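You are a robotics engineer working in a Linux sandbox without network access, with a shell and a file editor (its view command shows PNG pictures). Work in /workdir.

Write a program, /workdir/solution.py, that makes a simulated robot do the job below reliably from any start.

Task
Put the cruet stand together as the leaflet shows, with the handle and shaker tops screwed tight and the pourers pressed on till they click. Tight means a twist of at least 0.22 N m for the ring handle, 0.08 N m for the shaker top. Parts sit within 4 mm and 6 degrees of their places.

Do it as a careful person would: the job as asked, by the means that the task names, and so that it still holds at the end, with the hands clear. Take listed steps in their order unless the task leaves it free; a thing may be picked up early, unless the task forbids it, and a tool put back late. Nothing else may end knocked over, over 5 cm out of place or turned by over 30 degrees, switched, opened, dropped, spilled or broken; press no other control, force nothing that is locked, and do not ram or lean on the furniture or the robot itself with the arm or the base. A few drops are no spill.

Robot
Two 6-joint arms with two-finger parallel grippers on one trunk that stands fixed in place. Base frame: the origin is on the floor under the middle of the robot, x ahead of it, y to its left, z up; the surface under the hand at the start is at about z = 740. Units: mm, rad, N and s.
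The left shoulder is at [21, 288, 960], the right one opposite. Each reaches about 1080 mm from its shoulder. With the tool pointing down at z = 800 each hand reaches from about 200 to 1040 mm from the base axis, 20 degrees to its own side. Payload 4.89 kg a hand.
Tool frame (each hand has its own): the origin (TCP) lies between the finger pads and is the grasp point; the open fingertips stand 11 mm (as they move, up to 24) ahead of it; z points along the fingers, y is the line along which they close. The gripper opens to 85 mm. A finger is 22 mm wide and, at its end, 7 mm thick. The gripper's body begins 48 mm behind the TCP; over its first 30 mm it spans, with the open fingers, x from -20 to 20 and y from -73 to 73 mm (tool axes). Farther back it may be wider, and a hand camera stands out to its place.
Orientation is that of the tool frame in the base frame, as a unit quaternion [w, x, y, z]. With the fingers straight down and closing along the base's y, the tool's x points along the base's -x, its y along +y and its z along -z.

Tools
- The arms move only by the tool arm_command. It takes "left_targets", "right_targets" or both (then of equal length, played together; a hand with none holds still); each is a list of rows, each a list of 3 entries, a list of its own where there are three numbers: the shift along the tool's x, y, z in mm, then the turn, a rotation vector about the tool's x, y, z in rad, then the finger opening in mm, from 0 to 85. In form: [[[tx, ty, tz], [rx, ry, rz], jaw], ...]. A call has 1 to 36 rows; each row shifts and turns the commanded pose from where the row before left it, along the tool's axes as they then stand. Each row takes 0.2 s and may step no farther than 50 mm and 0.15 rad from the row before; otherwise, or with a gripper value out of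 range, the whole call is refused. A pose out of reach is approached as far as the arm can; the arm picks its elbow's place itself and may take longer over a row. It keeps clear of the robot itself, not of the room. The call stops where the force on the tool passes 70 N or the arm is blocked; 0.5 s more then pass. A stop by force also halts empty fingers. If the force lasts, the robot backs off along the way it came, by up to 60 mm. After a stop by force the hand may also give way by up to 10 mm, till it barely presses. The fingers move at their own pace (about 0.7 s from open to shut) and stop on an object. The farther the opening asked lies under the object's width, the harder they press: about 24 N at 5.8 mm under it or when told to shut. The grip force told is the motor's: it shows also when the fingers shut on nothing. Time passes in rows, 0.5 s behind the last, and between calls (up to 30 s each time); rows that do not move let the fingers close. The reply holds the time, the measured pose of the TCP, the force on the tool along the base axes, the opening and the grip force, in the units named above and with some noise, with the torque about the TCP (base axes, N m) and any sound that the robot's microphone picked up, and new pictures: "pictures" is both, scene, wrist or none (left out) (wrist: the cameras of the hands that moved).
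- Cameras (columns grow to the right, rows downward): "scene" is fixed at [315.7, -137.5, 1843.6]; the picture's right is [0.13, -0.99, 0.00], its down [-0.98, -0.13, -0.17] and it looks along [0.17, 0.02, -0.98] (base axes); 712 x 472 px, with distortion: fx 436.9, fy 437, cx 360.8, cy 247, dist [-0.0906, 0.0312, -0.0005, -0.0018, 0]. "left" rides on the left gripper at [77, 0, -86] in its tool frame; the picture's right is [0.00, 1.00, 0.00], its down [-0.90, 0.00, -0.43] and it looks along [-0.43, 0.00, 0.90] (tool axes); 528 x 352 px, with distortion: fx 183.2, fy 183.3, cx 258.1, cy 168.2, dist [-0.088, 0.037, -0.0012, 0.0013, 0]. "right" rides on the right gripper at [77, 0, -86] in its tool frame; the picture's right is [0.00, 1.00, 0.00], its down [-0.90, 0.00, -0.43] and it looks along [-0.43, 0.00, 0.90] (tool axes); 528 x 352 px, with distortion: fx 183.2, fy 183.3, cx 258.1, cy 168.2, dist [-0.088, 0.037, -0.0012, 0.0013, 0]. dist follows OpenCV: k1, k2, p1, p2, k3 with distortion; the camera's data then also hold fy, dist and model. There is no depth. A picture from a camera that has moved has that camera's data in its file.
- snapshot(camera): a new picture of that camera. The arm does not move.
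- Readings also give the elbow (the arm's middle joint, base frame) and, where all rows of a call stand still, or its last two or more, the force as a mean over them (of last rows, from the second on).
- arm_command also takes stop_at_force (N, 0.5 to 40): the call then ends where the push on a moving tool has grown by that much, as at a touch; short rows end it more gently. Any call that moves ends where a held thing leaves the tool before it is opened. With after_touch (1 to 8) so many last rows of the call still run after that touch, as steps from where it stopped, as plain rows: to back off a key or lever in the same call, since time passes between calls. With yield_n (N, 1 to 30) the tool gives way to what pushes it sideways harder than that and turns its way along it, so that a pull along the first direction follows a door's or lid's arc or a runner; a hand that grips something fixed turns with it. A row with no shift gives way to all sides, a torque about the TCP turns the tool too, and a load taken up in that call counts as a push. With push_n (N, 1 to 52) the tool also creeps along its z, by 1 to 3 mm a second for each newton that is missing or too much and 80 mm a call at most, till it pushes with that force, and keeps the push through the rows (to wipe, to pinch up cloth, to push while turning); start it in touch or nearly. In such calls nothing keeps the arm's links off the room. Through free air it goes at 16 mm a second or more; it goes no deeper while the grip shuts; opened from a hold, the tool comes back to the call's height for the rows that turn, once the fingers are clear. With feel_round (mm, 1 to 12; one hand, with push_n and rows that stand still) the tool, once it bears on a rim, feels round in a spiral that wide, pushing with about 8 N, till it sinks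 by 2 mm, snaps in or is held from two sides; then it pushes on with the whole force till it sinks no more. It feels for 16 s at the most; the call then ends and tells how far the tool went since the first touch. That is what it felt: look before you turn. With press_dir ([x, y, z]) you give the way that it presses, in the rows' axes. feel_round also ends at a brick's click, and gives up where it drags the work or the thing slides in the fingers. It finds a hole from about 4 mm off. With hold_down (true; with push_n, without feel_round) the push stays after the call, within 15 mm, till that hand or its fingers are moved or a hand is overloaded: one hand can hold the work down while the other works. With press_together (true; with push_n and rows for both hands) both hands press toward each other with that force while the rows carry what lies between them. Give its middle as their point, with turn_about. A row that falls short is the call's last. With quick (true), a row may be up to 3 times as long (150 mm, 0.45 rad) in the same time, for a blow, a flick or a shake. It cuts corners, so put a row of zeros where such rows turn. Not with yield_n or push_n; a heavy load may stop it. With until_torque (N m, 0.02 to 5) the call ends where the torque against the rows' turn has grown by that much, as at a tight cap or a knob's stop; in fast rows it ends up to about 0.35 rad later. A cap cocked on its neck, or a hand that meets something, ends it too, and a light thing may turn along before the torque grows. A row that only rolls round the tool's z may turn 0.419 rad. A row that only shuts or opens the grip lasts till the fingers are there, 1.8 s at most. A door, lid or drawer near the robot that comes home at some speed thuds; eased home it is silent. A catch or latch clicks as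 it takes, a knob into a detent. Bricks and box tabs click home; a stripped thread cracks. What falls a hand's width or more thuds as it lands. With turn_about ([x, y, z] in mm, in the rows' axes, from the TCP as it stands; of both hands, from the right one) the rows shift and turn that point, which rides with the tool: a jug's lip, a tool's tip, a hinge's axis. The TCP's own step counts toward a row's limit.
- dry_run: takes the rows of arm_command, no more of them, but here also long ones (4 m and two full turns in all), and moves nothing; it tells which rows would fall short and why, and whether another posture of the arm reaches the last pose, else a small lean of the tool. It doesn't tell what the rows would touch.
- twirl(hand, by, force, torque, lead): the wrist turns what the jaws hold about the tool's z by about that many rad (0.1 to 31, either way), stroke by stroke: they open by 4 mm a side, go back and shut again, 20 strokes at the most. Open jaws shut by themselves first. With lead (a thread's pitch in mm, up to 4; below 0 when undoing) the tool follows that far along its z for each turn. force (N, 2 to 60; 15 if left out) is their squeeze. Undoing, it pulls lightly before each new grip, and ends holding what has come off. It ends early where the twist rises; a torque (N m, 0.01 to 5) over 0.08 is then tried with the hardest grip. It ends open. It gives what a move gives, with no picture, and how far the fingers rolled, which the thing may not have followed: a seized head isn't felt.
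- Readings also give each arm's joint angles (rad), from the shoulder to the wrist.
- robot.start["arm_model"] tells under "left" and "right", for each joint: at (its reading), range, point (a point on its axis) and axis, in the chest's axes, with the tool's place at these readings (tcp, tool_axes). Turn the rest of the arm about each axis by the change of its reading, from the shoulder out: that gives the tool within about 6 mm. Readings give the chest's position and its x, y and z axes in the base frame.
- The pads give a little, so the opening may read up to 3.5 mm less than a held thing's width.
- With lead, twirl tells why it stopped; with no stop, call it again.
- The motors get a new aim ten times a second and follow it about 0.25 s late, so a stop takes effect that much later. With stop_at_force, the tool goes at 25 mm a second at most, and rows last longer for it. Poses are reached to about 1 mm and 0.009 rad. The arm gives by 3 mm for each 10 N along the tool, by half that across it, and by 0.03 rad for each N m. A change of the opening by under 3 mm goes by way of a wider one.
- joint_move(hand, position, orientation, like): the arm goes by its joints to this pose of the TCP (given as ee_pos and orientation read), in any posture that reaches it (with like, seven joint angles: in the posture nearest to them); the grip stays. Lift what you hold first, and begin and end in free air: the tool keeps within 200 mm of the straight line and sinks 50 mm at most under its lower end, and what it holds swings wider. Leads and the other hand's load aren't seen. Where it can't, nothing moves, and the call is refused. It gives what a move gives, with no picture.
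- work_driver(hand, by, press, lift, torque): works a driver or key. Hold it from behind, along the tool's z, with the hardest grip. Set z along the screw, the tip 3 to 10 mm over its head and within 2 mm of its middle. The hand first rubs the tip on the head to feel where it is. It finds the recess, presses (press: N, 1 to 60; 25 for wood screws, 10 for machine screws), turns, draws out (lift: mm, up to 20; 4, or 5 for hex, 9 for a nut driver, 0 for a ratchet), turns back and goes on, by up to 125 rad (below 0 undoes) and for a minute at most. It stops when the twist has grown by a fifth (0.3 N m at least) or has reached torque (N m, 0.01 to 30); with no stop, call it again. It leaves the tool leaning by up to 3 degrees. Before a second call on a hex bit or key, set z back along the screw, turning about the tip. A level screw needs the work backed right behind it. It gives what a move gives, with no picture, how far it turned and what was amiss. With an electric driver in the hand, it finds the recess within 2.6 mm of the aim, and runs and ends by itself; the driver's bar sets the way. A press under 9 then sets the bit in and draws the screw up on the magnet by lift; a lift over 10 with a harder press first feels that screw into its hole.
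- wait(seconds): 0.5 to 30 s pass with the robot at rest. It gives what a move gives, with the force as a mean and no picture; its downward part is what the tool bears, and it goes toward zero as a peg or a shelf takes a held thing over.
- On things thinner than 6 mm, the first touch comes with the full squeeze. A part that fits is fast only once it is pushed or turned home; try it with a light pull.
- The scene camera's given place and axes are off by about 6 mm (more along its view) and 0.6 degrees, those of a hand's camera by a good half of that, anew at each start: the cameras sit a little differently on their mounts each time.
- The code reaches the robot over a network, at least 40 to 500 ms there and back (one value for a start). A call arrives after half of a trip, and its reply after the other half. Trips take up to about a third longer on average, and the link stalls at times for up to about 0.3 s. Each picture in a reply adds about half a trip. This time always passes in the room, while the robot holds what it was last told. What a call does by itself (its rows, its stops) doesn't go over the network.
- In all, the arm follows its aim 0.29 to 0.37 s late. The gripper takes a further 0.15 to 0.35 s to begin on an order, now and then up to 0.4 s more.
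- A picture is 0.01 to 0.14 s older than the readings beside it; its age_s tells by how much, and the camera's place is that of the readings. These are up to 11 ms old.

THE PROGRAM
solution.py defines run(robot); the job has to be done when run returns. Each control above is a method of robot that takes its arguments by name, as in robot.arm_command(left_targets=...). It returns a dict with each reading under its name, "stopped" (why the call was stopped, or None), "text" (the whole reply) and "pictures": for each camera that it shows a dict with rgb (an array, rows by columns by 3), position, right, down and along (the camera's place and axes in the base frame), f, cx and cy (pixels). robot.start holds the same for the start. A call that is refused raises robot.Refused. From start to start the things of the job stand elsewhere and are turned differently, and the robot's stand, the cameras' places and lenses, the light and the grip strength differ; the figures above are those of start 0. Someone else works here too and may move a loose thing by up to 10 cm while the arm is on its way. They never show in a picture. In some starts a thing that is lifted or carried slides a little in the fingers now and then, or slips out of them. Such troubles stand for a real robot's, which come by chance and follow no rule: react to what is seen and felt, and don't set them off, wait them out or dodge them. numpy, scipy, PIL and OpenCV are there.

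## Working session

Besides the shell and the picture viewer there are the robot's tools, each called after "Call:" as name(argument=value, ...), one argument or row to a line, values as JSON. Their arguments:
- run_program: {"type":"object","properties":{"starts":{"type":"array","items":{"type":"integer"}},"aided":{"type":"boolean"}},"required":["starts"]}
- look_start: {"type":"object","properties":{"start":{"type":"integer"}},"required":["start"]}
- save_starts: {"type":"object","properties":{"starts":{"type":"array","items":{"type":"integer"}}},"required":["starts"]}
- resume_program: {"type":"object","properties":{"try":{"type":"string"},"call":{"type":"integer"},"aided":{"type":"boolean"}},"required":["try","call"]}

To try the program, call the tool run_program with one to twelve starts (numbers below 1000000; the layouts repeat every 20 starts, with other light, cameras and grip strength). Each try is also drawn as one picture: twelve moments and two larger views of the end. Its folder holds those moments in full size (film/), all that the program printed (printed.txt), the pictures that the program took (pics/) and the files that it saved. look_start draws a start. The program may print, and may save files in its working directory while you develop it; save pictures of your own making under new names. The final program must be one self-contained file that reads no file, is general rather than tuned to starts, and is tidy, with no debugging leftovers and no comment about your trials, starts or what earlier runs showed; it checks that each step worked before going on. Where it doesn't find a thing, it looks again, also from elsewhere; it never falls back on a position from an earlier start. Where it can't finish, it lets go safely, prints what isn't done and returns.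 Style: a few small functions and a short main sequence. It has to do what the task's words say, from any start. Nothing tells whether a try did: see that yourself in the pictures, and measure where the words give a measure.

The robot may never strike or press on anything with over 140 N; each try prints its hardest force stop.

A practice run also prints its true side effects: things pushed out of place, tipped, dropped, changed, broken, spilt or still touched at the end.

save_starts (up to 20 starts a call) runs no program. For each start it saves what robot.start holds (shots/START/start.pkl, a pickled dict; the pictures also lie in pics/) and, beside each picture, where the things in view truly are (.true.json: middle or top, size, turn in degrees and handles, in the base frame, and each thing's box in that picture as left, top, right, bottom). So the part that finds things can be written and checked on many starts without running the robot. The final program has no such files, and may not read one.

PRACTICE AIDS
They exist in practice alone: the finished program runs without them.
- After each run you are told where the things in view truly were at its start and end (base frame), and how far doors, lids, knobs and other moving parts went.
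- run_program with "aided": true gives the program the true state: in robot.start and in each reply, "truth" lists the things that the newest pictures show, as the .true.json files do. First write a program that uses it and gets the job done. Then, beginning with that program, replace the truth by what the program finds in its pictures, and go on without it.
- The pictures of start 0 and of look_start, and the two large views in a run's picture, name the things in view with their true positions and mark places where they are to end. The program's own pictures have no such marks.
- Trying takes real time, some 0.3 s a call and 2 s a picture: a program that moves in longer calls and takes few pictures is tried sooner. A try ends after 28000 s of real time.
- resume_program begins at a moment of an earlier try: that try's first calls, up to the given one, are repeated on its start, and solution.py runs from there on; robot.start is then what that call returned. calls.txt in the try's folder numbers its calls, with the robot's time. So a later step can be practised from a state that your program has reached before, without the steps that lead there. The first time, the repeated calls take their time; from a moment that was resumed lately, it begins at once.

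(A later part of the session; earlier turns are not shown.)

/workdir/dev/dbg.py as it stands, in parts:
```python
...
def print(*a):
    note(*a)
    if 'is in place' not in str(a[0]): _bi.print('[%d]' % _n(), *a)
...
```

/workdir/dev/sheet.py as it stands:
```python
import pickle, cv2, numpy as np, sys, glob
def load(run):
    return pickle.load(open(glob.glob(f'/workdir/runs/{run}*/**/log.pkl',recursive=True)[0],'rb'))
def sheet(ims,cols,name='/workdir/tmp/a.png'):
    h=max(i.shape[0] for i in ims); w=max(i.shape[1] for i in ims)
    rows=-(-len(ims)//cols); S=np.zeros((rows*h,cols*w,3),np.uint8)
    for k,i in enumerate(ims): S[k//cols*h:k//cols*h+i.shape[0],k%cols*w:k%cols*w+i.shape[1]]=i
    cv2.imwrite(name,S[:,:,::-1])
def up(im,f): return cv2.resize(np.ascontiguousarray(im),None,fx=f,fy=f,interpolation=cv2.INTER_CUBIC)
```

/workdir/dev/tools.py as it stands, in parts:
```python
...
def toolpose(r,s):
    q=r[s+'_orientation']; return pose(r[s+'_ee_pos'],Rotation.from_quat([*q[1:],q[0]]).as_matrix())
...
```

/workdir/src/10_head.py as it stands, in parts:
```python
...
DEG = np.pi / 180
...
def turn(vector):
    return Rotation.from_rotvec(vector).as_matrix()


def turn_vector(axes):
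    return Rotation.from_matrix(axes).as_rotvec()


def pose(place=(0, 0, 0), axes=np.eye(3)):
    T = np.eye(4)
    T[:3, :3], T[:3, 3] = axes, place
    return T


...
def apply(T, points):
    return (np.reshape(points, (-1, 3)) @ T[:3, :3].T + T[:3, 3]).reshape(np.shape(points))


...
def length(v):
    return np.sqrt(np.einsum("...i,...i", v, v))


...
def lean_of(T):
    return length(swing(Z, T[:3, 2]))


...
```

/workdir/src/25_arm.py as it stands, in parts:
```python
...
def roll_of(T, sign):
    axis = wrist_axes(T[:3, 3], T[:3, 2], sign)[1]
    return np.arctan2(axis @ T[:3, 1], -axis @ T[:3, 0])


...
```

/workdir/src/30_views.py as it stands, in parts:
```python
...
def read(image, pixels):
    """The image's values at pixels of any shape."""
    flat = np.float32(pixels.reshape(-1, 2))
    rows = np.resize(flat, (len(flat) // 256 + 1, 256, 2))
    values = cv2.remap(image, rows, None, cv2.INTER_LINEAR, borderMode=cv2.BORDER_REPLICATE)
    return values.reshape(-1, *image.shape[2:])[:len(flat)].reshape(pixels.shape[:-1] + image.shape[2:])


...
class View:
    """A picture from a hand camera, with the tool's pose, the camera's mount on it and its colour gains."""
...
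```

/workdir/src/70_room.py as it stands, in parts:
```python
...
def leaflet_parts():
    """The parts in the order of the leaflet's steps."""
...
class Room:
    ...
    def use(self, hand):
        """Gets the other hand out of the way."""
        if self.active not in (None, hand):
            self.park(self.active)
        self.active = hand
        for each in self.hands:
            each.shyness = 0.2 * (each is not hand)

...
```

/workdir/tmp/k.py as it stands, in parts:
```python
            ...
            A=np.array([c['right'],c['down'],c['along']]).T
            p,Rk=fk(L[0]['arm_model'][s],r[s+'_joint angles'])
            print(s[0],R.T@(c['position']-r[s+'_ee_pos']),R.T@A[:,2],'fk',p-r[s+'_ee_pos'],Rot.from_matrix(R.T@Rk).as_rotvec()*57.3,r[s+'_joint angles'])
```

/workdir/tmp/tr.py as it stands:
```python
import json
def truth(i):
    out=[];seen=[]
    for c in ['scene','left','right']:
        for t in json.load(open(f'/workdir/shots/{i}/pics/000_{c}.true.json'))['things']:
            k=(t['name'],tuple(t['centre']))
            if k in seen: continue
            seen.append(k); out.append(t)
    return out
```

```bash
cd /workdir; cut -c1-210 runs/018_start2/debug.txt | grep -v "confirm base True" | head -150; cat runs/018_start2/printed.txt | tail -5 | cut -c1-300
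```

```text
[41 78s]   find True [('base', ([586.0, 50.0, 816.0], 0)), ('board', ([616.0, -200.0, 744.0], 0)), ('board', ([625.0, 296.0, 744.0], 0)), ('left coaster', ([636.0, 228.0, 754.0], 0)), ('right coaster', ([421.0,
[41 78s] find cpu 64
[41 78s] -- left coaster 
[46 128s] pick left coaster [635.8, 227.9, 753.5] lean 0 left tilt 0 w53/69 cost 2.3
[50 142s]   confirm left coaster True [635.6, 228.3, 753.5] lean 0.0 merit [[1.53, 73.0], [1.51, 73.0]] err [-0.4, 0.3, 0.5] (cork coaster)
[62 157s]   picked True opening 52.9
[71 176s]   lowered [0.3, 0.0, 0.2] F [0.2, -0.4, 1.0]
[78 193s]   stand left coaster off [0.2, 0.5, 0.0]  err [0.8, -0.2, 0.5] (cork coaster)
[78 193s] The left coaster is in place.
[78 193s] -- right coaster 
[78 193s] pick right coaster [420.6, 54.4, 744.5] lean 0 left tilt 0 w53/69 cost 2.1
[82 206s]   confirm right coaster True [420.6, 54.2, 744.5] lean 0.0 merit [[0.69, 73.0], [0.52, 73.0]] err [0.6, 0.2, 0.5] (cork coaster)
[91 218s]   picked True opening 52.3
[100 236s]   lowered [0.6, -0.3, 0.3] F [-2.6, 0.0, 1.7]
[107 253s]   stand right coaster off [-0.4, 0.3, 0.0]  err [-0.3, 0.2, 0.5] (cork coaster)
[107 253s] The right coaster is in place.
[107 253s] -- gallery 
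[107 253s] pick gallery [576.6, 423.5, 753.7] lean 6 left tilt 0 w34/50 cost 0.9
[112 267s]   confirm gallery False [576.6, 423.5, 753.7] lean 6.2 merit [[1.23, 870.0], [-0.04, 800.0]] err [0.6, 0.5, 0.7] (ring gallery)
[112 267s] The gallery is not where it was seen; looking for it.
[118 285s]   find True [('gallery', ([554.0, 506.0, 745.0], 0))]
[118 285s]   picked False opening 85.2
[118 285s] -- gallery 
[118 285s] pick gallery [554.4, 506.4, 745.0] lean 0 left tilt 0 w34/50 cost 1.1
[122 308s]   confirm gallery True [553.8, 506.7, 745.0] lean 0.0 merit [[1.25, 866.0], [1.3, 787.0]] err [-0.2, 0.7, 0.0] (ring gallery)
[134 324s]   picked True opening 34.3
[146 355s]   lowered [-0.3, 0.3, -0.1] F [2.1, -1.8, 3.4]
[153 372s]   stand gallery off [-0.3, -0.1, -0.0]  err [-0.1, -0.1, 0.0] (ring gallery)
[153 372s] The gallery is in place.
[153 372s] -- stem 
[153 372s] pick stem [722.4, 213.8, 791.5] lean 0 left tilt 0 w18/34 cost 1.2
[158 387s]   confirm stem True [722.5, 214.3, 791.5] lean 0.0 merit [[1.27, 95.0], [1.1, 95.0]] err [0.5, 0.3, 0.5] (wooden stem)
[170 402s]   picked True opening 18.1
[180 428s]   lowered [0.7, 0.3, 0.4] F [3.5, -2.3, -0.1]
[187 446s]   stand stem off [-0.3, 0.7, -0.0]  err [0.1, 0.4, 0.5] (wooden stem)
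[187 446s] The stem is in place.
[187 446s] -- ring handle 
[187 446s] pick ring handle [403.1, 213.9, 768.0] lean 0 left tilt 0 w24/40 cost 1.8
[192 462s]   confirm ring handle True [403.2, 214.5, 768.0] lean 0.0 merit [[0.86, 100.0], [1.12, 90.0]] err [0.2, 0.5, -0.0] (ring handle)
[204 479s]   picked True opening 23.9
[204 479s]   rolls [-2.6, 0.5]
[215 501s] Trouble: the left hand was stopped: stopped in row 2 (left hand): it sank and bears again, or is held from two sides; the commanded pose is now the measured one.
[230 539s]   find True [('ring handle', ([414.0, 96.0, 768.0], 0))]
[230 539s] -- ring handle 
[234 556s] pick ring handle [414.3, 95.7, 768.0] lean 0 left tilt 0 w24/40 cost 1.8
[239 570s]   confirm ring handle True [414.5, 96.0, 768.0] lean 0.0 merit [[0.77, 103.0], [1.1, 87.0]] err [0.5, 0.0, -0.0] (ring handle)
[248 585s]   picked True opening 23.9
[248 585s]   rolls [-2.6, 0.5]
[257 602s]   lowered [0.0, 0.0, -0.4] F [-0.6, 0.2, 0.4]
[261 612s] -- ring handle seated
[360 802s]   twist True [-0.07, 0.01, 0.31]
[366 818s] The ring handle is in place.
[366 818s] -- pot 
[366 818s] pick pot [374.6, -36.5, 767.0] lean 0 left tilt 12 w42/58 cost 1.4
[370 835s]   confirm pot True [374.5, -36.8, 767.0] lean 0.0 merit [[1.19, 138.0], [1.13, 129.0]] err [0.5, 0.2, 0.0] (yellow mustard pot)
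[378 846s]   picked True opening 41.7
[388 868s]   lowered [-0.4, -0.5, 0.3] F [0.5, 0.2, -0.6]
[395 884s]   stand pot off [0.3, -2.0, -0.0]  err [-0.6, -0.2, -0.0] (yellow mustard pot)
[395 884s] The pot is in place.
[395 884s] -- liner 
[395 884s] Standing the salt shaker on a free spot.
[395 884s] pick salt shaker [722.7, -64.1, 778.9] lean 26 left tilt 0 w34/50 cost 1.3
[399 902s]   confirm salt shaker True [722.9, -64.1, 778.9] lean 25.7 merit [[1.18, 141.0], [0.75, 108.0]] err [-0.1, 0.9, 0.9] (white salt shaker)
[411 918s]   picked True opening 34.2
[418 933s] -- liner 
[418 933s] pick liner [712.3, -22.9, 772.0] lean 0 left tilt 12 w33/49 cost 1.9
[422 953s]   confirm liner True [712.0, -22.9, 772.0] lean 0.0 merit [[1.18, 116.0], [1.35, 114.0]] err [-0.0, 0.1, 0.0] (blue pot liner)
[434 968s]   picked True opening 32.6
[444 992s]   lowered [-0.2, -0.0, 0.1] F [0.7, -0.6, 2.1]
[451 1007s]   stand liner off [0.4, -0.9, -0.0]  err [0.7, 0.4, -0.0] (blue pot liner)
[451 1007s] The liner is in place.
[451 1007s] -- lid 
[451 1007s] pick lid [737.0, 69.5, 754.0] lean 0 left tilt 12 w14/30 cost 1.9
[456 1028s]   confirm lid True [736.7, 69.7, 754.0] lean 0.0 merit [[1.14, 100.0], [0.88, 102.0]] err [-0.3, 0.7, 0.0] (yellow pot lid)
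[466 1040s]   picked True opening 15.0
[475 1056s]   lowered [0.9, 1.0, 0.1] F [-1.0, 0.6, 3.8]
[482 1072s]   stand lid off [-0.2, -0.7, -0.0]  err [0.6, 0.2, -0.0] (yellow pot lid)
[482 1072s] The lid is in place.
[482 1072s] -- salt shaker 
[482 1072s] pick salt shaker [415.0, 35.0, 775.0] lean 0 left tilt 0 w34/50 cost 1.0
[487 1091s]   confirm salt shaker True [419.1, 33.2, 775.0] lean 0.0 merit [[1.1, 141.0], [1.18, 141.0]] err [0.1, 0.2, 0.0] (white salt shaker)
[496 1104s]   picked True opening 33.7
[505 1126s]   lowered [0.7, -0.4, -0.3] F [0.0, -0.3, 1.7]
[512 1140s]   stand salt shaker off [0.1, 0.0, -0.0]  err [0.3, -0.3, -0.0] (white salt shaker)
[512 1140s] The salt shaker is in place.
[512 1140s] -- pepper shaker 
[512 1140s] pick pepper shaker [387.2, -127.2, 775.0] lean 0 left tilt 0 w34/50 cost 1.3
[517 1161s]   confirm pepper shaker True [387.3, -127.4, 775.0] lean 0.0 merit [[1.08, 144.0], [1.0, 142.0]] err [0.3, -0.4, 0.0] (black pepper shaker)
[529 1177s]   picked True opening 33.9
[534 1188s] The pepper shaker has slid in the fingers.
[539 1199s]   lowered [-0.6, -0.9, -2.5] F [-0.4, 1.2, -0.6]
[546 1214s]   stand pepper shaker off [-0.5, 0.1, 0.0]  err [-0.2, -0.6, -0.0] (black pepper shaker)
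[546 1214s] The pepper shaker is in place.
[546 1214s] -- salt top 
[551 1238s] pick salt top [888.5, -278.3, 747.3] lean 0 right tilt 0 w35/51 cost 2.9
[555 1256s]   confirm salt top True [888.4, -278.6, 747.3] lean 0.0 merit [[1.45, 53.0], [1.34, 52.0]] err [0.4, 0.4, 0.3] (shaker top)
[567 1271s]   picked True opening 34.2
[567 1271s]   rolls [0.3, 2.6]
[572 1284s] The salt top has slid in the fingers.
[579 1309s]   lowered [-3.8, -1.3, 0.1] F [-0.1, -0.1, 7.6]
[583 1317s] -- salt top seated
[583 1317s]   rolls [0.3, 2.6]
[649 1434s]   rolls [0.3, 2.6]
[665 1464s]   press_and_turn True [0.01, -0.01, 0.06, 0.08, 0.16, 0.31, 0.26, 0.32]
[669 1476s] The salt top is in place.
[669 1476s] -- pepper top 
[669 1476s] pick pepper top [713.4, -271.6, 756.3] lean 0 right tilt 0 w35/51 cost 2.1
[674 1495s]   confirm pepper top True [713.1, -271.9, 756.3] lean 0.0 merit [[1.15, 52.0], [1.33, 52.0]] 
[686 1510s]   picked True opening 34.6
[686 1510s]   rolls [-1.5, 1.0]
[690 1521s] The pepper top has slid in the fingers.
[695 1528s]   lowered [-0.3, 0.7, 1.4] F [0.5, -1.0, 0.7]
[699 1537s] -- pepper top seated
[699 1537s]   rolls [-1.5, 1.0]
[755 1637s]   rolls [-1.5, 1.1]
[771 1667s]   press_and_turn True [-0.03, -0.02, 0.08, 0.03, 0.11, 0.13, 0.17, 0.14]
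[775 1681s] The pepper top is in place.
[775 1681s] -- green cruet 
[775 1681s] pick green cruet [539.4, -302.7, 800.0] lean 0 right tilt 12 w46/62 cost 2.0
[780 1703s]   confirm green cruet True [539.3, -302.8, 800.0] lean 0.0 merit [[1.09, 156.0], [1.07, 168.0]] err [0.3, 0.2, 0.0] (green oil cruet)
[787 1717s]   picked True opening 44.9
[797 1743s]   lowered [0.9, 0.8, -0.1] F [-0.4, -1.0, 3.1]
[804 1759s]   stand green cruet off [-0.3, 0.5, -0.0]  err [-0.1, -0.1, -0.0] (green oil cruet)
[804 1759s] The green cruet is in place.
[804 1759s] -- red cruet 
[804 1759s] pick red cruet [644.4, -233.7, 800.0] lean 0 right tilt 12 w46/62 cost 1.7
[809 1779s]   confirm red cruet True [644.4, -234.1, 800.0] lean 0.0 merit [[1.23, 156.0], [1.2, 166.0]] err [0.4, -0.1, 0.0] (red vinegar cruet)
[821 1797s]   picked True opening 45.8
[831 1818s]   lowered [0.5, 0.3, -0.5] F [0.7, -1.2, 0.5]
[838 1836s]   stand red cruet off [-0.7, -1.0, 0.0]  err [-0.5, 0.6, -0.0] (red vinegar cruet)
[838 1836s] The red cruet is in place.
[838 1836s] -- green pourer 
[838 1836s] pick green pourer [428.7, -266.0, 760.0] lean 0 right tilt 0 w27/43 cost 1.9
[843 1855s]   confirm green pourer True [428.4, -266.0, 760.0] lean 0.0 merit [[1.19, 81.0], [1.17, 80.0]] err [0.4, -0.0, 0.0] (green pourer)
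[852 1868s]   picked True opening 26.8
[862 1886s]   lowered [0.9, -0.5, 0.3] F [-2.3, 0.9, 2.3]
[869 1903s]   stand green pourer off [0.1, 0.5, -0.0]  err [0.0, -0.3, -0.0] (green pourer)
[869 1903s] The green pourer is in place.
[869 1903s] -- red pourer 
[869 1903s] pick red pourer [561.4, -161.8, 769.0] lean 0 right tilt 0 w27/43 cost 1.9
[874 1920s]   confirm red pourer True [561.0, -162.0, 769.0] lean 0.0 merit [[1.14, 80.0], [1.08, 80.0]] err [-0.0, 0.0, 0.0] (red pourer)
[886 1937s]   picked True opening 26.3
[895 1952s]   lowered [-0.5, -0.4, -0.1] F [0.5, 0.3, 4.6]
[902 1970s]   stand red pourer off [-0.9, -1.4, -0.0]  err [-0.1, 0.5, -0.0] (red pourer)
[902 1970s] The red pourer is in place.
[903 1977s] real 1779 s, cpu 254 s, 904 calls
[395] Standing the salt shaker on a free spot.
[534] The pepper shaker has slid in the fingers.
[572] The salt top has slid in the fingers.
[690] The pepper top has slid in the fingers.
[903] real 1779 s, cpu 254 s, 904 calls
```

View /workdir/runs/018_start2/film.png

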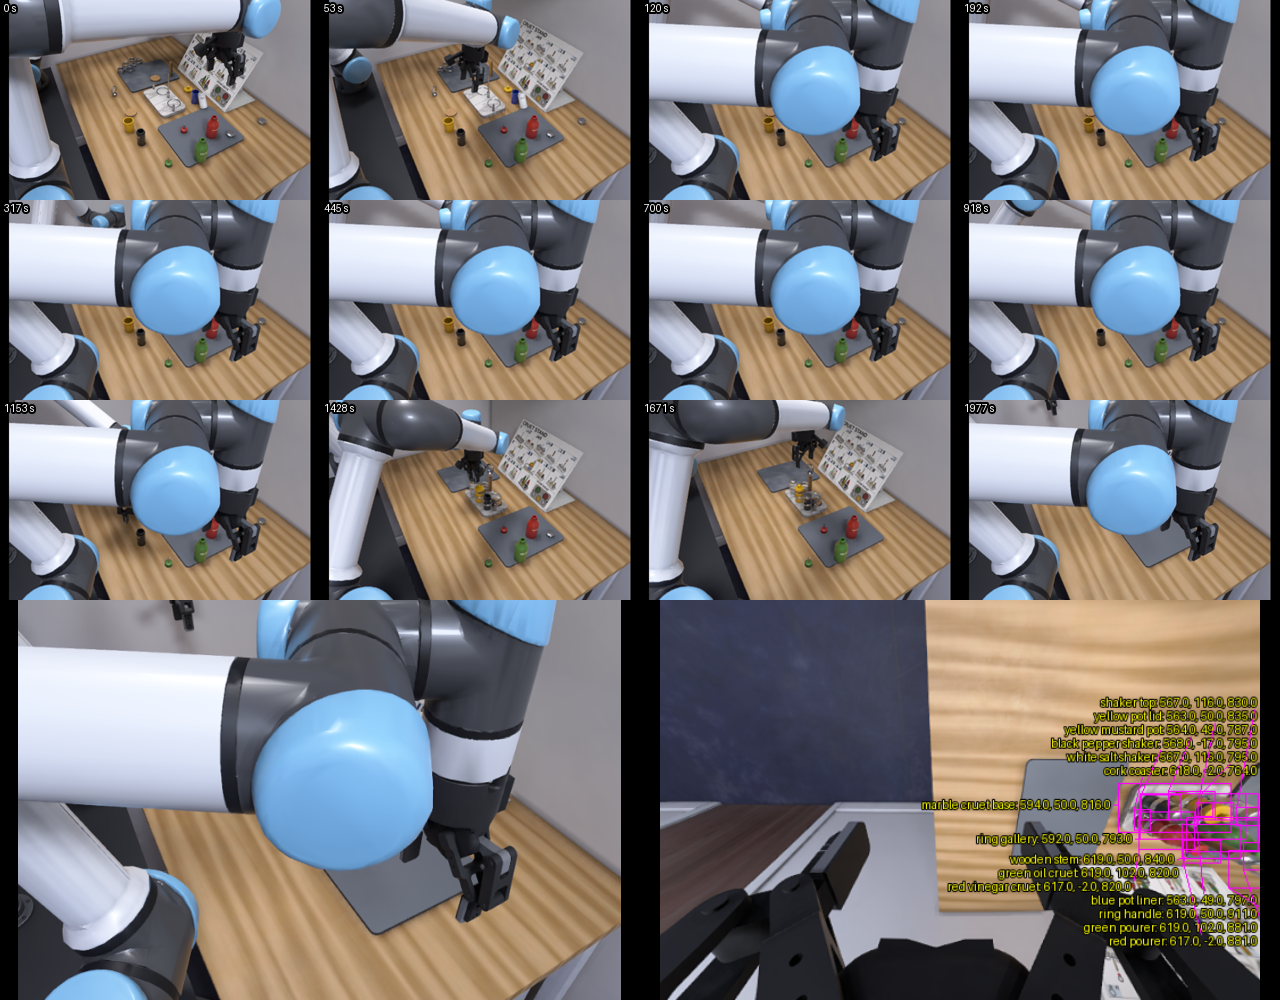

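```bash
cd /workdir; cat >> dev/tools.py <<'E'
def rawlog(run): return pickle.load(open(f'/workdir/runs/{run}/log.pkl','rb'))
def dump(run): return pickle.load(open(f'/workdir/runs/{run}/dump.pkl','rb'))
def calls(run,a,b,L=None):
    L=L or rawlog(run)
    for i in range(a,b+1):
        n,kw,r=L[i]; s='left' if 'left_targets' in kw else 'right'; rows=kw[s+'_targets']
        o={k:(np.round(v,1).tolist() if k=='press_dir' else v) for k,v in kw.items() if 'targets' not in k}
        print(i,s[0],len(rows),'j%.0f'%rows[-1][2],o or '',r[s+'_ee_pos'],'roll %.2f'%roll_of(toolpose(r,s),1 if s=='left' else -1),'F',r[s+'_force'],'M',r[s+'_moment'],'o',r[s+'_opening'],(r['stopped'] or '')[28:80].replace('the commanded pose',''),*[l for l in r['text'].splitlines() if 'heard' in l])
def runview(run,i,L=None,D=None):
    L=L or rawlog(run); st=next(iter((D or dump(run))['states'].values())); r=L[i][2]
    s=[k for k in ('left','right') if k in r['pictures']][0]; m,g,_=st['hands'][s=='right']
    v=View(r['pictures'][s],toolpose(r,s),r[s+'_opening'],np.array(m),np.array(g)); v.truth=r.get('truth'); v.side=s; return v
E
cat > tmp/d2.py <<'E'
exec(open('/workdir/dev/tools.py').read())
for run in ('018_start2','018_start0'):
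    L=rawlog(run); D=dump(run)
    for n,name,T in D['fits']:
        if name.startswith('held'):
            sh=[p for p in leaflet_parts() if p.name==name[5:]][0].shape
            c=apply(T,sh.middle); t=min(L[n][2]['truth'],key=lambda t:length(np.array(t['centre'])-c))
            print(n,name,c-t['centre'],'lean %.1f'%(lean_of(T)/DEG),t['name'],t['tilt'])
    last=None
    for i,x in enumerate(L):
        for t in x[2].get('truth') or []:
            if 'base' in t['name'] and t['centre']!=last: last=t['centre']; print(i,'base',last,t['yaw'])
calls('018_start2',567,584); calls('018_start2',649,666); calls('018_start0',108,120)
E
python3 tmp/d2.py; cut -c1-200 runs/018_start14/debug.txt | tail -12
```

```text
66 held left coaster [ 0.33 -0.42 -0.01] lean 0.1 cork coaster 0
95 held right coaster [-0.42  0.26  0.29] lean 0.1 cork coaster 1
139 held gallery [ 0.02 -0.15 -0.37] lean 0.3 ring gallery 0
174 held stem [ 0.54 -0.37  0.2 ] lean 0.3 wooden stem 0
208 held ring handle [-0.2   1.05  0.44] lean 0.3 ring handle 0
219 held ring handle [ 0.52 -0.52  0.54] lean 0.3 ring handle 0
252 held ring handle [-0.2   0.06 -0.06] lean 0.1 ring handle 0
383 held pot [ 0.73 -0.16  0.2 ] lean 2.0 yellow mustard pot 2
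414 held salt shaker [-0.99  0.45  0.93] lean 0.3 white salt shaker 1
438 held liner [-0.19  0.6  -0.06] lean 0.1 blue pot liner 1
470 held lid [ 0.79 -0.83 -0.31] lean 0.3 yellow pot lid 1
500 held salt shaker [-0.2  -0.8  -0.77] lean 0.0 white salt shaker 0
534 held pepper shaker [ 0.26 -1.75 -3.3 ] lean 0.4 black pepper shaker 0
572 held salt top [ 0.62 -0.05  0.76] lean 0.4 shaker top 1
690 held pepper top [ 1.13  1.05 54.57] lean 0.8 black pepper shaker 0
792 held green cruet [-0.76 -0.15 -0.05] lean 0.3 green oil cruet 0
826 held red cruet [-0.15  0.01 -0.35] lean 0.2 red vinegar cruet 0
857 held green pourer [-0.33  0.08  0.48] lean 0.3 green pourer 0
890 held red pourer [0.49 0.46 0.78] lean 0.4 red pourer 1
0 base [586.0, 50.0, 816.0] -90.0
286 base [586.0, 50.0, 817.0] -90.0
287 base [586.0, 50.0, 816.0] -90.0
296 base [587.0, 51.0, 817.0] -89.0
297 base [587.0, 51.0, 816.0] -89.0
304 base [588.0, 51.0, 816.0] -89.0
306 base [587.0, 50.0, 817.0] -90.0
307 base [588.0, 51.0, 816.0] -90.0
316 base [588.0, 50.0, 817.0] -91.0
317 base [590.0, 49.0, 816.0] -91.0
324 base [590.0, 50.0, 817.0] -90.0
326 base [589.0, 50.0, 817.0] -90.0
327 base [590.0, 50.0, 816.0] -90.0
334 base [590.0, 51.0, 817.0] -89.0
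336 base [590.0, 49.0, 818.0] -91.0
337 base [592.0, 49.0, 816.0] -91.0
344 base [592.0, 50.0, 817.0] -90.0
346 base [593.0, 50.0, 817.0] -90.0
359 base [592.0, 50.0, 817.0] -90.0
360 base [593.0, 50.0, 817.0] -90.0
361 base [594.0, 50.0, 816.0] -90.0
64 held left coaster [-0.33 -0.28 -2.67] lean 6.1 cork coaster 1
93 held right coaster [-1.1   1.86 -1.4 ] lean 4.3 cork coaster 0
0 base [609.0, -6.0, 816.0] -90.0
567 r 3 j0  [889.2, -278.6, 799.6] roll 0.01 F [-0.2, -0.4, -0.4] M [0.01, 0.01, -0.03] o 34.2 
568 r 24 j0  [574.4, 114.3, 925.5] roll 0.29 F [-0.8, 0.3, -0.5] M [-0.04, -0.02, -0.02] o 34.2 
569 r 1 j0  [569.8, 116.6, 931.7] roll 0.30 F [-0.2, 0.3, 0.2] M [0.01, -0.02, 0.0] o 34.2 
570 r 1 j0 {'pictures': 'wrist'} [570.0, 116.5, 931.5] roll 0.30 F [0.1, 0.7, 0.6] M [-0.01, -0.03, 0.0] o 34.2 
571 r 14 j0 {'stop_at_force': 8} [569.4, 116.4, 865.6] roll 0.30 F [-0.7, 0.0, 0.1] M [0.04, 0.0, 0.03] o 34.2 
572 r 1 j0 {'pictures': 'wrist'} [569.5, 116.5, 865.8] roll 0.30 F [-0.2, -0.1, -0.1] M [-0.03, -0.02, 0.0] o 34.2 
573 r 1 j0  [570.2, 115.5, 857.6] roll 0.30 F [0.2, 0.3, -0.5] M [-0.03, -0.01, -0.02] o 34.2 
574 r 1 j0  [570.2, 115.7, 857.6] roll 0.30 F [0.9, -1.0, -0.6] M [-0.01, -0.01, 0.0] o 34.2 
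575 r 1 j0  [568.8, 115.1, 859.9] roll 0.30 F [0.0, 0.1, 0.8] M [0.0, 0.03, 0.02] o 34.2 
576 r 1 j0  [570.3, 115.7, 858.6] roll 0.29 F [0.1, -0.3, 0.1] M [-0.01, 0.02, 0.01] o 34.2 
577 r 9 j0 {'stop_at_force': 6} [570.8, 115.7, 852.2] roll 0.30 F [-0.2, -0.5, -0.3] M [0.01, 0.01, 0.01] o 34.2 ): the force on the tool changed by as much as was a
578 r 4 j0 {'stop_at_force': 10} [571.1, 116.2, 851.8] roll 0.30 F [0.2, 0.3, 1.8] M [0.03, 0.01, -0.02] o 34.2 ): the force on the tool changed by as much as was a
579 r 2 j0 {'push_n': 8, 'feel_round': 4, 'press_dir': [0.0, -0.0, 1.0]} [566.3, 114.1, 848.4] roll 0.32 F [0.5, 2.6, 5.2] M [0.17, -0.07, 0.0] o 34.2 
580 r 17 j0 {'push_n': 5} [565.4, 114.0, 847.8] roll 2.60 F [-0.4, 3.9, 4.0] M [0.16, 0.08, 0.02] o 34.2 
581 r 1 j44  [565.4, 114.1, 847.8] roll 2.60 F [-0.2, -0.6, 0.2] M [-0.01, -0.01, -0.03] o 44.4 
582 r 1 j44  [565.4, 114.1, 847.8] roll 2.60 F [0.3, 0.1, -0.8] M [-0.01, -0.02, 0.0] o 44.4 
583 r 4 j44  [565.1, 113.6, 882.2] roll 2.60 F [0.4, -0.1, -0.3] M [0.03, 0.02, 0.01] o 44.4 
584 r 1 j44  [565.1, 113.7, 882.2] roll 2.60 F [-0.8, -0.5, 0.0] M [0.05, 0.0, 0.0] o 44.4 
649 r 1 j44  [568.2, 115.2, 850.5] roll 2.59 F [0.0, 0.5, -0.2] M [0.02, 0.0, -0.01] o 43.8 
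650 r 2 j44  [569.5, 115.4, 869.8] roll 2.59 F [0.8, 0.2, -0.3] M [0.04, 0.03, 0.0] o 43.8 
651 r 17 j22  [572.2, 116.0, 869.4] roll 0.31 F [-0.4, 0.2, -0.3] M [0.01, 0.02, -0.01] o 22.0 
652 r 1 j22  [570.8, 115.6, 871.9] roll 0.30 F [-0.2, -0.3, 0.5] M [-0.02, 0.02, -0.02] o 22.0 
653 r 1 j22  [571.5, 116.4, 870.4] roll 0.29 F [-0.8, 0.1, -0.1] M [-0.02, -0.03, 0.0] o 22.0 
654 r 1 j22  [572.2, 116.0, 870.6] roll 0.30 F [-0.2, 0.5, 0.2] M [0.02, 0.0, -0.01] o 22.0 
655 r 1 j22  [571.8, 114.9, 870.5] roll 0.30 F [-0.5, 0.2, -0.1] M [-0.02, -0.03, -0.03] o 22.0 
656 r 20 j22 {'stop_at_force': 4} [569.8, 117.0, 860.6] roll 0.30 F [-0.1, -0.1, 1.9] M [-0.02, -0.01, 0.01] o 22.0 d): the force on the tool changed by as much as was 
657 r 6 j22 {'push_n': 15} [571.0, 116.5, 859.6] roll 0.30 F [-2.3, -1.4, 13.9] M [-0.05, 0.08, -0.01] o 22.9 
658 r 6 j22 {'push_n': 25} [573.5, 115.9, 858.9] roll 0.52 F [-0.7, -0.1, 25.3] M [-0.12, 0.13, 0.06] o 23.8 
659 r 6 j22 {'push_n': 25} [572.4, 114.8, 859.0] roll 0.74 F [3.2, -2.9, 25.4] M [-0.22, 0.08, 0.08] o 24.4 
660 r 6 j22 {'push_n': 32} [572.5, 114.9, 859.0] roll 0.97 F [4.2, -7.4, 32.1] M [-0.36, 0.22, 0.16] o 24.7 
661 r 6 j22 {'push_n': 37} [572.6, 113.4, 858.9] roll 1.18 F [4.3, -14.8, 39.1] M [-0.54, 0.3, 0.31] o 25.2 
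662 r 6 j22 {'push_n': 37} [569.2, 115.6, 859.0] roll 1.43 F [0.6, -14.9, 36.2] M [-0.51, 0.36, 0.26] o 25.5 
663 r 6 j22 {'push_n': 37} [570.1, 114.7, 859.1] roll 1.64 F [-2.9, -19.6, 36.6] M [-0.61, 0.54, 0.32] o 25.5 
664 r 4 j22  [568.0, 118.0, 860.9] roll 1.65 F [-0.4, -0.1, 2.9] M [-0.01, 0.06, -0.01] o 22.2 ): the held thing left the tool;  
665 r 1 j22  [569.0, 117.2, 879.1] roll 1.65 F [0.9, -0.7, 0.8] M [0.0, 0.01, 0.01] o 22.2 
666 r 10 j85  [594.4, 48.6, 929.7] roll 2.00 F [0.2, -0.8, -0.3] M [-0.02, 0.04, -0.02] o 85.1 
108 l 19 j50  [579.7, 290.2, 809.9] roll -2.33 F [-0.8, -0.2, 0.8] M [0.0, 0.0, -0.01] o 50.2 
109 l 1 j50 {'pictures': 'wrist'} [579.9, 290.3, 809.7] roll -2.33 F [0.4, -0.6, 0.0] M [-0.02, -0.01, -0.03] o 50.2 
110 l 1 j50  [577.7, 291.2, 805.2] roll -2.31 F [0.5, 1.4, -0.5] M [-0.02, 0.0, -0.02] o 50.2 
111 l 8 j50 {'stop_at_force': 8} [577.9, 290.2, 774.6] roll -2.31 F [-0.5, 0.6, -0.5] M [-0.03, -0.02, 0.03] o 50.2 
112 l 1 j50  [577.5, 291.2, 775.7] roll -2.31 F [1.1, 0.6, 0.9] M [0.01, -0.01, 0.03] o 50.2 
113 l 1 j50  [578.9, 291.4, 775.7] roll -2.31 F [0.2, 0.6, -0.3] M [0.05, -0.03, -0.02] o 50.2 
114 l 1 j50  [577.6, 290.9, 775.2] roll -2.31 F [0.5, 0.3, 0.5] M [0.03, 0.03, -0.01] o 50.2 
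115 l 1 j50  [577.6, 291.4, 775.7] roll -2.31 F [0.4, -0.1, -0.4] M [0.01, 0.03, 0.02] o 50.2 
116 l 1 j0  [577.6, 291.5, 775.7] roll -2.31 F [0.0, -0.3, 0.0] M [0.11, -0.14, 0.04] o 34.2 
117 l 2 j0  [577.6, 291.5, 775.7] roll -2.31 F [-0.9, -1.3, 1.6] M [0.01, 0.14, -0.03] o 34.2 
118 l 3 j0  [578.3, 291.5, 804.5] roll -2.31 F [-0.4, 0.3, -0.1] M [0.01, 0.01, -0.04] o 0.0 : the held thing left the tool;  i
119 l 1 j0  [578.3, 291.5, 804.4] roll -2.31 F [0.7, -0.1, 0.6] M [0.01, 0.0, 0.01] o 0.0 
120 l 1 j9  [578.3, 291.5, 804.4] roll -2.31 F [-0.1, -0.1, 0.3] M [0.0, 0.02, 0.0] o 10.0 
[46 125s] pick left coaster [481.2, 275.7, 744.5] lean 0 left tilt 0 w53/69 cost 2.1
[50 139s]   confirm left coaster True [481.5, 275.6, 744.5] lean 0.0 merit [[1.03, 73.0], [0.98, 73.0]] err [0.5, -0.4, 0.5] (cork coaster)
[59 152s]   picked True opening 52.8
[68 171s]   lowered [0.2, 0.5, 0.2] F [0.8, 0.7, 0.5]
[75 184s]   confirm base True [647.3, 190.9, 816.5] lean 0.0 merit [[0.94, 623.0], [0.98, 610.0]] err [0.3, -0.1, 0.5] (marble cruet base)
[75 184s]   stand left coaster off [-0.3, 0.5, 0.0]  err [0.1, -0.8, 0.5] (cork coaster)
[75 184s] The left coaster is in place.
[75 184s] -- right coaster 
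[75 184s] Trouble: no hand can get at the right coaster.
[85 213s]   find False [('right coaster', ([1024.0, -215.0, 752.0], 39))]
[111 296s]   find True [('right coaster', ([788.0, 468.0, 750.0], 13))]
[111 296s] real 341 s, cpu 115 s, 112 calls
```

```bash
cd /workdir; cat > tmp/d3.py <<'E'
exec(open('/workdir/dev/tools.py').read())
def chain(L):
    C={s:toolpose(L[0][2],s) for s in ('left','right')}; out=[None]
    for n,kw,r in L[1:]:
        s='left' if 'left_targets' in kw else 'right'
        for sh,ro,j in kw[s+'_targets']: C[s]=C[s]@pose(sh,turn(ro))
        M=toolpose(r,s)
        if r['stopped'] or 'push_n' in kw: C[s]=M; out.append(None); continue
        out.append((s,C[s].copy(),M))
    return out
if __name__=='__main__':
  L=rawlog('018_start2'); O=chain(L)
  for i in list(range(48,72))+list(range(553,577)):
    kw=L[i][1]; s='left' if 'left_targets' in kw else 'right'
    if O[i]:
        _,C,M=O[i]; dq=np.array(L[i][2][s+'_joint angles'])-L[i-1][2][s+'_joint angles']
        print(i,len(kw[s+'_targets']),'cmd',C[:3,3].round(1),'err',(M-C)[:3,3].round(1),(turn_vector(M[:3,:3]@C[:3,:3].T)*1000).round(0),'dq',(dq*1000).round(0))
  print(L[60][2]['text'])
E
python3 tmp/d3.py; grep "confirm base" runs/018_start2/debug.txt | cut -c1-200 | sed -n 10,16p
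```

```text
48 1 cmd [635.2 226.8 833.5] err [ 0.7  0.3 -0.7] [-5.  1.  6.] dq [0. 0. 0. 0. 0. 0. 0.]
49 20 cmd [635.1 227.8 802.7] err [ 2.3  1.6 -1.7] [ 1.  3. -0.] dq [  -3.   56.    0.   16.   70.    5. 1487.]
50 1 cmd [635.1 227.8 802.7] err [ 2.2  1.6 -1.6] [ 1.  3. -0.] dq [ 0. -2.  0.  0.  0.  0.  0.]
51 1 cmd [633.5 226.7 803.6] err [ 1.5  0.5 -1.5] [ 1. -3.  4.] dq [ 3. -5.  0. 12. 14. -3. 11.]
52 1 cmd [634.1 227.8 803.5] err [ 1.6  0.3 -1.4] [-3.  3. -2.] dq [ -3.   1.   0. -10. -19.  -6. -12.]
53 1 cmd [634.1 228.1 803.4] err [ 0.9  1.1 -0.5] [3. 5. 2.] dq [ 1. -1.  0.  3.  5.  9. 10.]
54 1 cmd [634.7 227.2 802.5] err [ 0.1  0.9 -0.5] [ 3. -3.  6.] dq [ 0. -2.  0.  9. 16. -3.  0.]
55 8 cmd [635.5 227.4 773. ] err [-0.1 -0.9 -1. ] [3. 3. 2.] dq [ 2. 59.  0. -2. 45. -4. -5.]
56 1 cmd [635.7 229.2 773.5] err [-0.4 -0.2 -0.3] [-3.  1. -2.] dq [-5. -5.  0. 11. 12. -3. -5.]
57 1 cmd [636.  228.6 772.8] err [-0.6  0.2 -0.8] [3. 3. 4.] dq [ 5.  3.  0. -6. -7. 10. 13.]
58 1 cmd [636.3 228.1 773.3] err [-0.8  0.9 -1.2] [-1.  1. -0.] dq [ -5.  -1.   0.   6.   9. -10. -13.]
59 1 cmd [636.4 227.5 773.7] err [-0.8 -0.1 -1.6] [-5. -1. -4.] dq [ 2.  1.  0. -4. -2.  0.  3.]
60 1 cmd [636.4 227.5 773.7] err [-0.8 -0.1 -1.6] [-7. -1. -0.] dq [0. 0. 0. 0. 0. 0. 2.]
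61 2 cmd [636.4 227.5 773.7] err [-0.8 -0.1 -1.6] [-7. -1. -0.] dq [0. 0. 0. 0. 0. 0. 0.]
62 3 cmd [636.5 228.2 803.6] err [-1.8  0.9 -0.1] [ 1.  3. -0.] dq [  3. -57.   0. -14. -77.  12.   1.]
63 14 cmd [611.8 101.1 928.7] err [-0.7  1.4 -2.1] [-0.  1.  2.] dq [ 210. -117.    0. -201. -310.   -9. -574.]
64 1 cmd [611.8 101.1 928.7] err [-0.7  1.4 -2.1] [-0.  1.  2.] dq [0. 0. 0. 0. 0. 0. 2.]
65 27 cmd [611.1 100.5 798.6] err [2.2 1.1 1.2] [-1. -1.  4.] dq [  0. 178.   0. 105. 281.   0.   0.]
66 1 cmd [611.1 100.5 798.6] err [2.2 1.1 1.4] [-1. -1.  4.] dq [0. 0. 0. 0. 0. 0. 0.]
67 1 cmd [608.1 100.8 792.1] err [0.8 0.5 1.1] [-2. -3.  6.] dq [ 1.  5.  0. 14. 19.  2.  2.]
68 1 cmd [609.5 101.4 792.4] err [1.3 1.1 0.8] [-5. -6.  8.] dq [-1.  2.  0. -3.  0. -2. -2.]
69 1 cmd [609.1 100.8 792.7] err [1.1 0.7 0.5] [-3.  0.  2.] dq [  1.   2.   0.  -7. -14.   2.  -7.]
70 1 cmd [609.2 101.2 793. ] err [ 0.9  0.5 -0. ] [-3. -2.  4.] dq [ 0. -2.  0.  7. 14. -2.  9.]
553 1 cmd [ 886.6 -280.   830.3] err [ 1.1 -1.1 -3.4] [-5.  3.  4.] dq [0. 0. 0. 2. 2. 0. 0.]
554 20 cmd [ 887.5 -277.   802. ] err [ 1.3 -3.  -3.7] [-7. -1. 10.] dq [   0.   28.    0.   25.   58.    0. 1491.]
555 1 cmd [ 887.5 -277.   802. ] err [ 1.3 -3.  -3.6] [-7. -1. 10.] dq [0. 0. 0. 0. 0. 0. 0.]
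556 1 cmd [ 887.2 -275.6  802.3] err [ 0.7 -1.5 -4.1] [-5.  3.  6.] dq [  3.   3.   0.  -9. -12.  -4.  12.]
557 1 cmd [ 887.7 -277.   802.6] err [-0.1 -1.2 -2.8] [-7. -1.  2.] dq [ 0. -7.  0. 12. 12.  4.  2.]
558 1 cmd [ 888.5 -277.4  801.4] err [ 0.2 -0.1 -2.9] [-5.  5.  7.] dq [ -1.   9.   0. -17. -16.  -4. -11.]
559 1 cmd [ 888.3 -278.5  801.5] err [-0.1 -0.  -2.9] [-7.  1.  3.] dq [ 1. -7.  0. 14. 18.  4.  9.]
560 9 cmd [ 888.5 -278.3  767.9] err [ 0.5 -0.2 -1.9] [-9. -3. -1.] dq [ 0. 40.  0. 10. 48.  0.  0.]
561 1 cmd [ 888.  -278.4  766.9] err [ 1.  -0.1 -2. ] [-5.  3.  4.] dq [ -1.   5.   0.  -9. -12.  -6.  -9.]
562 1 cmd [ 887.4 -278.4  766.9] err [ 0.3 -0.4 -1.8] [-7. -1. -0.] dq [ 0. -9.  0. 18. 18.  6.  7.]
563 1 cmd [ 888.1 -278.2  766.8] err [ 0.8 -0.2 -2. ] [-7. -3. -4.] dq [ 0.  6.  0. -9. -7. -2.  0.]
564 1 cmd [ 887.6 -278.3  767. ] err [ 0.1 -0.5 -2.2] [-3.  3.  3.] dq [ -2.   0.   0.  -3. -11.  -4. -10.]
565 1 cmd [ 887.6 -278.3  767. ] err [ 0.1 -0.5 -2. ] [-3.  3.  3.] dq [0. 0. 0. 0. 0. 0. 0.]
566 2 cmd [ 887.6 -278.3  767. ] err [ 0.1 -0.5 -2. ] [-3.  3.  3.] dq [0. 0. 0. 0. 0. 0. 0.]
567 3 cmd [ 888.3 -278.2  800.6] err [ 0.9 -0.4 -1. ] [-3.  1.  1.] dq [  2. -39.   0. -14. -43.   4.  10.]
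568 24 cmd [570.6 116.2 931.7] err [ 3.8 -1.9 -6.2] [-5.  3.  8.] dq [ 614. -368.    0.  340.  -32.    2.  278.]
569 1 cmd [567.6 117.7 936.1] err [ 2.2 -1.1 -4.4] [-7.  4.  6.] dq [  7.  -9.   0.  -2. -12.   0.  15.]
570 1 cmd [567.6 117.7 936.1] err [ 2.4 -1.2 -4.6] [-7.  4.  6.] dq [-2.  0.  0.  0.  0.  0.  0.]
571 14 cmd [569.2 117.6 869.6] err [ 0.2 -1.2 -4. ] [-3.  3.  4.] dq [  0.  58.   0.  84. 150.  -6.  -1.]
572 1 cmd [569.2 117.6 869.6] err [ 0.3 -1.1 -3.8] [-3.  3.  4.] dq [0. 0. 0. 0. 0. 0. 0.]
573 1 cmd [569.8 116.5 862.1] err [ 0.4 -1.  -4.5] [-4.  1.  3.] dq [ 2.  7.  0. 10. 21.  9.  1.]
574 1 cmd [569.8 116.4 862.9] err [ 0.4 -0.7 -5.3] [-5. -0.  1.] dq [ 0.  0.  0. -1.  0.  0.  0.]
575 1 cmd [569.7 116.1 863.6] err [-0.9 -1.  -3.7] [-6. -2. -0.] dq [ 0. -5.  0.  5. -2.  0.  0.]
576 1 cmd [571.  116.4 862. ] err [-0.7 -0.7 -3.4] [-5.  5.  7.] dq [ -3.   5.   0.  -7.  -5.  -9. -12.]
time: 154.6
left_ee_pos: [635.6, 227.4, 772.1]
left_orientation: [0.001, 0.0, 1.0, -0.003]
left_force: [-0.4, -0.1, 0.7]
left_mean force: [0.17, 0.08, 0.22]
left_moment: [-0.02, 0.01, 0.01]
left_opening: 52.9
left_finger_force: 32.8
left_joint angles: [0.098, 0.593, 0.0, 1.843, 2.438, 1.566, 0.098]
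left_elbow: [295.5, 389.3, 1313.5]
right_ee_pos: [422.2, -479.4, 1088.6]
right_orientation: [-0.001, -0.002, 1.0, -0.004]
right_force: [0.2, -0.4, -0.6]
right_mean force: [0.06, -0.15, -0.02]
right_moment: [-0.03, 0.01, -0.02]
right_opening: 85.1
right_finger_force: 0.2
right_joint angles: [-0.531, -0.358, 0.0, 2.0, 1.642, 1.578, -0.536]
right_elbow: [-65.0, -341.5, 1357.7]
left joints allow a turn about the tool's z of: [3.142, -2.967]
chest position: [-0.1, -0.1, 960.0]
chest axes: [[1.0, 0.0, 0.0], [0.0, 1.0, 0.0], [0.0, 0.0, 1.0]]
[482 1072s]   confirm base True [594.1, 49.9, 816.5] lean 0.0 merit [[0.95, 285.0], [0.9, 305.0]] err [0.1, -0.1, 0.5] (marble cruet base)
[512 1140s]   confirm base True [594.0, 49.7, 816.5] lean 0.0 merit [[0.9, 289.0], [0.94, 297.0]] err [0.0, -0.3, 0.5] (marble cruet base)
[546 1214s]   confirm base True [594.0, 49.8, 816.5] lean 0.0 merit [[0.82, 281.0], [0.87, 300.0]] err [0.0, -0.2, 0.5] (marble cruet base)
[551 1238s]   confirm base True [594.4, 49.5, 816.5] lean 0.0 merit [[0.85, 285.0], [0.9, 250.0]] err [0.4, -0.5, 0.5] (marble cruet base)
[669 1476s]   confirm base True [594.2, 49.5, 816.5] lean 0.0 merit [[0.95, 252.0], [0.8, 300.0]] err [0.2, -0.5, 0.5] (marble cruet base)
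[775 1681s]   confirm base True [594.5, 49.9, 816.5] lean 0.0 merit [[0.84, 293.0], [0.92, 253.0]] err [0.5, -0.1, 0.5] (marble cruet base)
[804 1759s]   confirm base True [593.8, 49.7, 816.5] lean 0.0 merit [[0.88, 241.0], [0.92, 249.0]] err [-0.2, -0.3, 0.5] (marble cruet base)
```

```bash
cd /workdir; cat > tmp/d4.py <<'E'
import sys; __name__='m'
exec(open('/workdir/tmp/d3.py').read())
L=rawlog('018_start2'); O=chain(L); AM=L[0][2]['arm_model']
def fk(s,q):
    m=AM[s]; T=np.eye(4); ax=[]
    js=m['joints'] if 'joints' in m else m
    for j,a in zip(js,q):
        p,u=np.array(j['point']),np.array(j['axis'],float); ax.append((apply(T,p),T[:3,:3]@u))
        T=T@pose(p,turn(u*(a-j['at'])))@pose(-p)
    tcp=apply(T,np.array(m['tcp']))
    return np.array([np.r_[np.cross(u,tcp-p),u] for p,u in ax]).T
print({k:(v if k!='joints' else v[:1]) for k,v in AM['left'].items()})
keep=[0,1,3,4,5,6]; rows=[]
for i in range(2,len(L)):
    if O[i] and O[i-1] and O[i][0]==O[i-1][0]:
        s,C,M=O[i]; C0=O[i-1][1]; d=np.r_[(C-C0)[:3,3],turn_vector(C[:3,:3]@C0[:3,:3].T)]
        J=fk(s,L[i][2][s+'_joint angles'])[:,keep]; dc=np.linalg.solve(J,d)*1000
        dq=(np.array(L[i][2][s+'_joint angles'])-L[i-1][2][s+'_joint angles'])[keep]*1000
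        if length(d[:3])<40 and length(d[3:])<.05: rows.append((i,dc,dq))
for i,dc,dq in rows:
    if 50<i<62 or 555<i<577: print(i,dc.round(0),dq.round(0),(dq-dc).round(0))
import matplotlib; matplotlib.use('Agg'); import matplotlib.pyplot as P
f,a=P.subplots(2,3,figsize=(11,6))
for k in range(6):
    x=np.array([r[1][k] for r in rows]); y=np.array([r[2][k] for r in rows]); ax=a.flat[k]; ax.plot(x,y-x,'.',ms=3); ax.set_xlim(-20,20); ax.set_ylim(-15,15); ax.grid()
P.tight_layout(); P.savefig('tmp/a.png',dpi=80)
E
python3 tmp/d4.py
```

```text
{'at': [-0.01152, 0.4585, 0.0, 1.4111, 1.86977, 1.57045, -0.01152], 'range': [[-2.96706, 2.96706], [-1.65806, 1.95477], [0.0, 0.0], [0.03491, 2.86234], [-1.15192, 4.76475], [-2.96706, 2.96706], [-3.05433, 3.05433]], 'point': [[60.0, 420.0, 0.0], [61.6, 282.0, 0.0], [61.6, 282.0, 0.0], [248.2, 415.2, 381.1], [622.8, 419.4, 265.7], [624.2, 292.5, 265.7], [724.3, 293.6, 165.7]], 'axis': [[0.0, 0.0, -1.0], [-0.0115, 0.9999, 0.0], [0.0, 0.0, 0.0], [-0.0115, 0.9999, 0.0], [0.0115, -0.9999, 0.0], [0.9999, 0.0115, 0.0002], [-0.0002, 0.0003, 1.0]], 'slides': [False, False, False, False, False, False, False], 'tcp': [724.3, 293.5, 23.7], 'tool_axes': [[-1.0, 0.0, -0.0002], [0.0, 1.0, -0.0003], [0.0002, -0.0003, -1.0]]}Traceback (most recent call last):
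  File "/workdir/tmp/d4.py", line 17, in <module>
    J=fk(s,L[i][2][s+'_joint angles'])[:,keep]; dc=np.linalg.solve(J,d)*1000
      ~~^^^^^^^^^^^^^^^^^^^^^^^^^^^^^^
  File "/workdir/tmp/d4.py", line 8, in fk
    p,u=np.array(j['point']),np.array(j['axis'],float); ax.append((apply(T,p),T[:3,:3]@u))
                 ~^^^^^^^^^
TypeError: string indices must be integers, not 'str'
```

```bash
cd /workdir; sed -i "s/    js=m\['joints'\] if 'joints' in m else m/    js=[dict(point=p,axis=a,at=t) for p,a,t in zip(m['point'],m['axis'],m['at'])]/; /^print({k/d" tmp/d4.py; python3 tmp/d4.py
```

```text
51 [-0. -5.  6.  4. -6.  6.] [ 3. -5. 12. 14. -3. 11.] [ 3. -0.  6. 10.  3.  5.]
52 [-2.  2. -5. -9. -1. -6.] [ -3.   1. -10. -19.  -6. -12.] [ -1.  -1.  -5. -10.  -5.  -6.]
53 [ 1. -1.  4.  9.  5.  7.] [ 1. -1.  3.  5.  9. 10.] [-0. -0. -1. -4.  4.  3.]
54 [-1.  2.  1.  5. -6. -5.] [ 0. -2.  9. 16. -3.  0.] [ 1. -4.  8. 11.  3.  5.]
55 [-1. 57.  2. 51. -1. -5.] [ 2. 59. -2. 45. -4. -5.] [ 3.  2. -4. -6. -3. -0.]
56 [-3. -3.  5.  9.  1.  1.] [-5. -5. 11. 12. -3. -5.] [-2. -2.  6.  3. -4. -6.]
57 [ 3.  3. -4. -4.  6.  7.] [ 5.  3. -6. -7. 10. 13.] [ 2. -0. -2. -3.  4.  6.]
58 [-2. -1.  2.  3. -6. -8.] [ -5.  -1.   6.   9. -10. -13.] [-3.  0.  4.  6. -4. -5.]
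59 [ 3.  1. -4. -5.  4.  7.] [ 2.  1. -4. -2.  0.  3.] [-1.  0. -0.  3. -4. -4.]
60 [-0. -0. -0. -0.  0.  0.] [0. 0. 0. 0. 0. 2.] [0. 0. 0. 0. 0. 2.]
61 [-0. -0. -0. -0.  0.  0.] [0. 0. 0. 0. 0. 0.] [0. 0. 0. 0. 0. 0.]
556 [ 1.  2. -5. -7. -2.  7.] [  3.   3.  -9. -12.  -4.  12.] [ 2.  1. -4. -5. -2.  5.]
557 [-1. -2.  3.  6.  2. -5.] [ 0. -7. 12. 12.  4.  2.] [ 1. -5.  9.  6.  2.  7.]
558 [-1.  5. -9. -7. -2. -5.] [ -1.   9. -17. -16.  -4. -11.] [ 0.  4. -8. -9. -2. -6.]
559 [-1. -4. 10. 12.  2.  4.] [ 1. -7. 14. 18.  4.  9.] [ 2. -3.  4.  6.  2.  5.]
560 [-0. 43.  6. 44. -2. -4.] [ 0. 40. 10. 48.  0.  0.] [ 0. -3.  4.  4.  2.  4.]
561 [-1.  2. -1. -4. -2. -4.] [ -1.   5.  -9. -12.  -6.  -9.] [-0.  3. -8. -8. -4. -5.]
562 [ 1. -4. 10. 12.  4.  5.] [ 0. -9. 18. 18.  6.  7.] [-1. -5.  8.  6.  2.  2.]
563 [-0.  4. -9. -9. -2. -4.] [ 0.  6. -9. -7. -2.  0.] [0. 2. 0. 2. 0. 4.]
564 [-0. -0. -0. -3.  0. -4.] [ -2.   0.  -3. -11.  -4. -10.] [-2.  0. -3. -8. -4. -6.]
565 [ 0. -0. -0. -0. -0. -0.] [0. 0. 0. 0. 0. 0.] [0. 0. 0. 0. 0. 0.]
566 [ 0. -0. -0. -0. -0. -0.] [0. 0. 0. 0. 0. 0.] [0. 0. 0. 0. 0. 0.]
567 [  1. -37. -17. -48.   4.   8.] [  2. -39. -14. -43.   4.  10.] [ 1. -2.  3.  5. -0.  2.]
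569 [ 4. -7.  1. -4. -1. 11.] [  7.  -9.  -2. -12.   0.  15.] [ 3. -2. -3. -8.  1.  4.]
570 [-0. -0. -0. -0. -0. -0.] [-2.  0.  0.  0.  0.  0.] [-2.  0.  0.  0.  0.  0.]
572 [-0. -0. -0. -0. -0. -0.] [0. 0. 0. 0. 0. 0.] [0. 0. 0. 0. 0. 0.]
573 [ 0.  6. 12. 23.  5. -1.] [ 2.  7. 10. 21.  9.  1.] [ 2.  1. -2. -2.  4.  2.]
574 [-1. -1. -0. -2. -2. -2.] [ 0.  0. -1.  0.  0.  0.] [ 1.  1. -1.  2.  2.  2.]
575 [-1. -1.  0. -2. -2. -2.] [ 0. -5.  5. -2.  0.  0.] [ 1. -4.  5. -0.  2.  2.]
576 [-1.  4. -3.  0. -2. -3.] [ -3.   5.  -7.  -5.  -9. -12.] [-2.  1. -4. -5. -7. -9.]Traceback (most recent call last):
  File "/workdir/tmp/d4.py", line 21, in <module>
    import matplotlib; matplotlib.use('Agg'); import matplotlib.pyplot as P
    ^^^^^^^^^^^^^^^^^
ModuleNotFoundError: No module named 'matplotlib'
```

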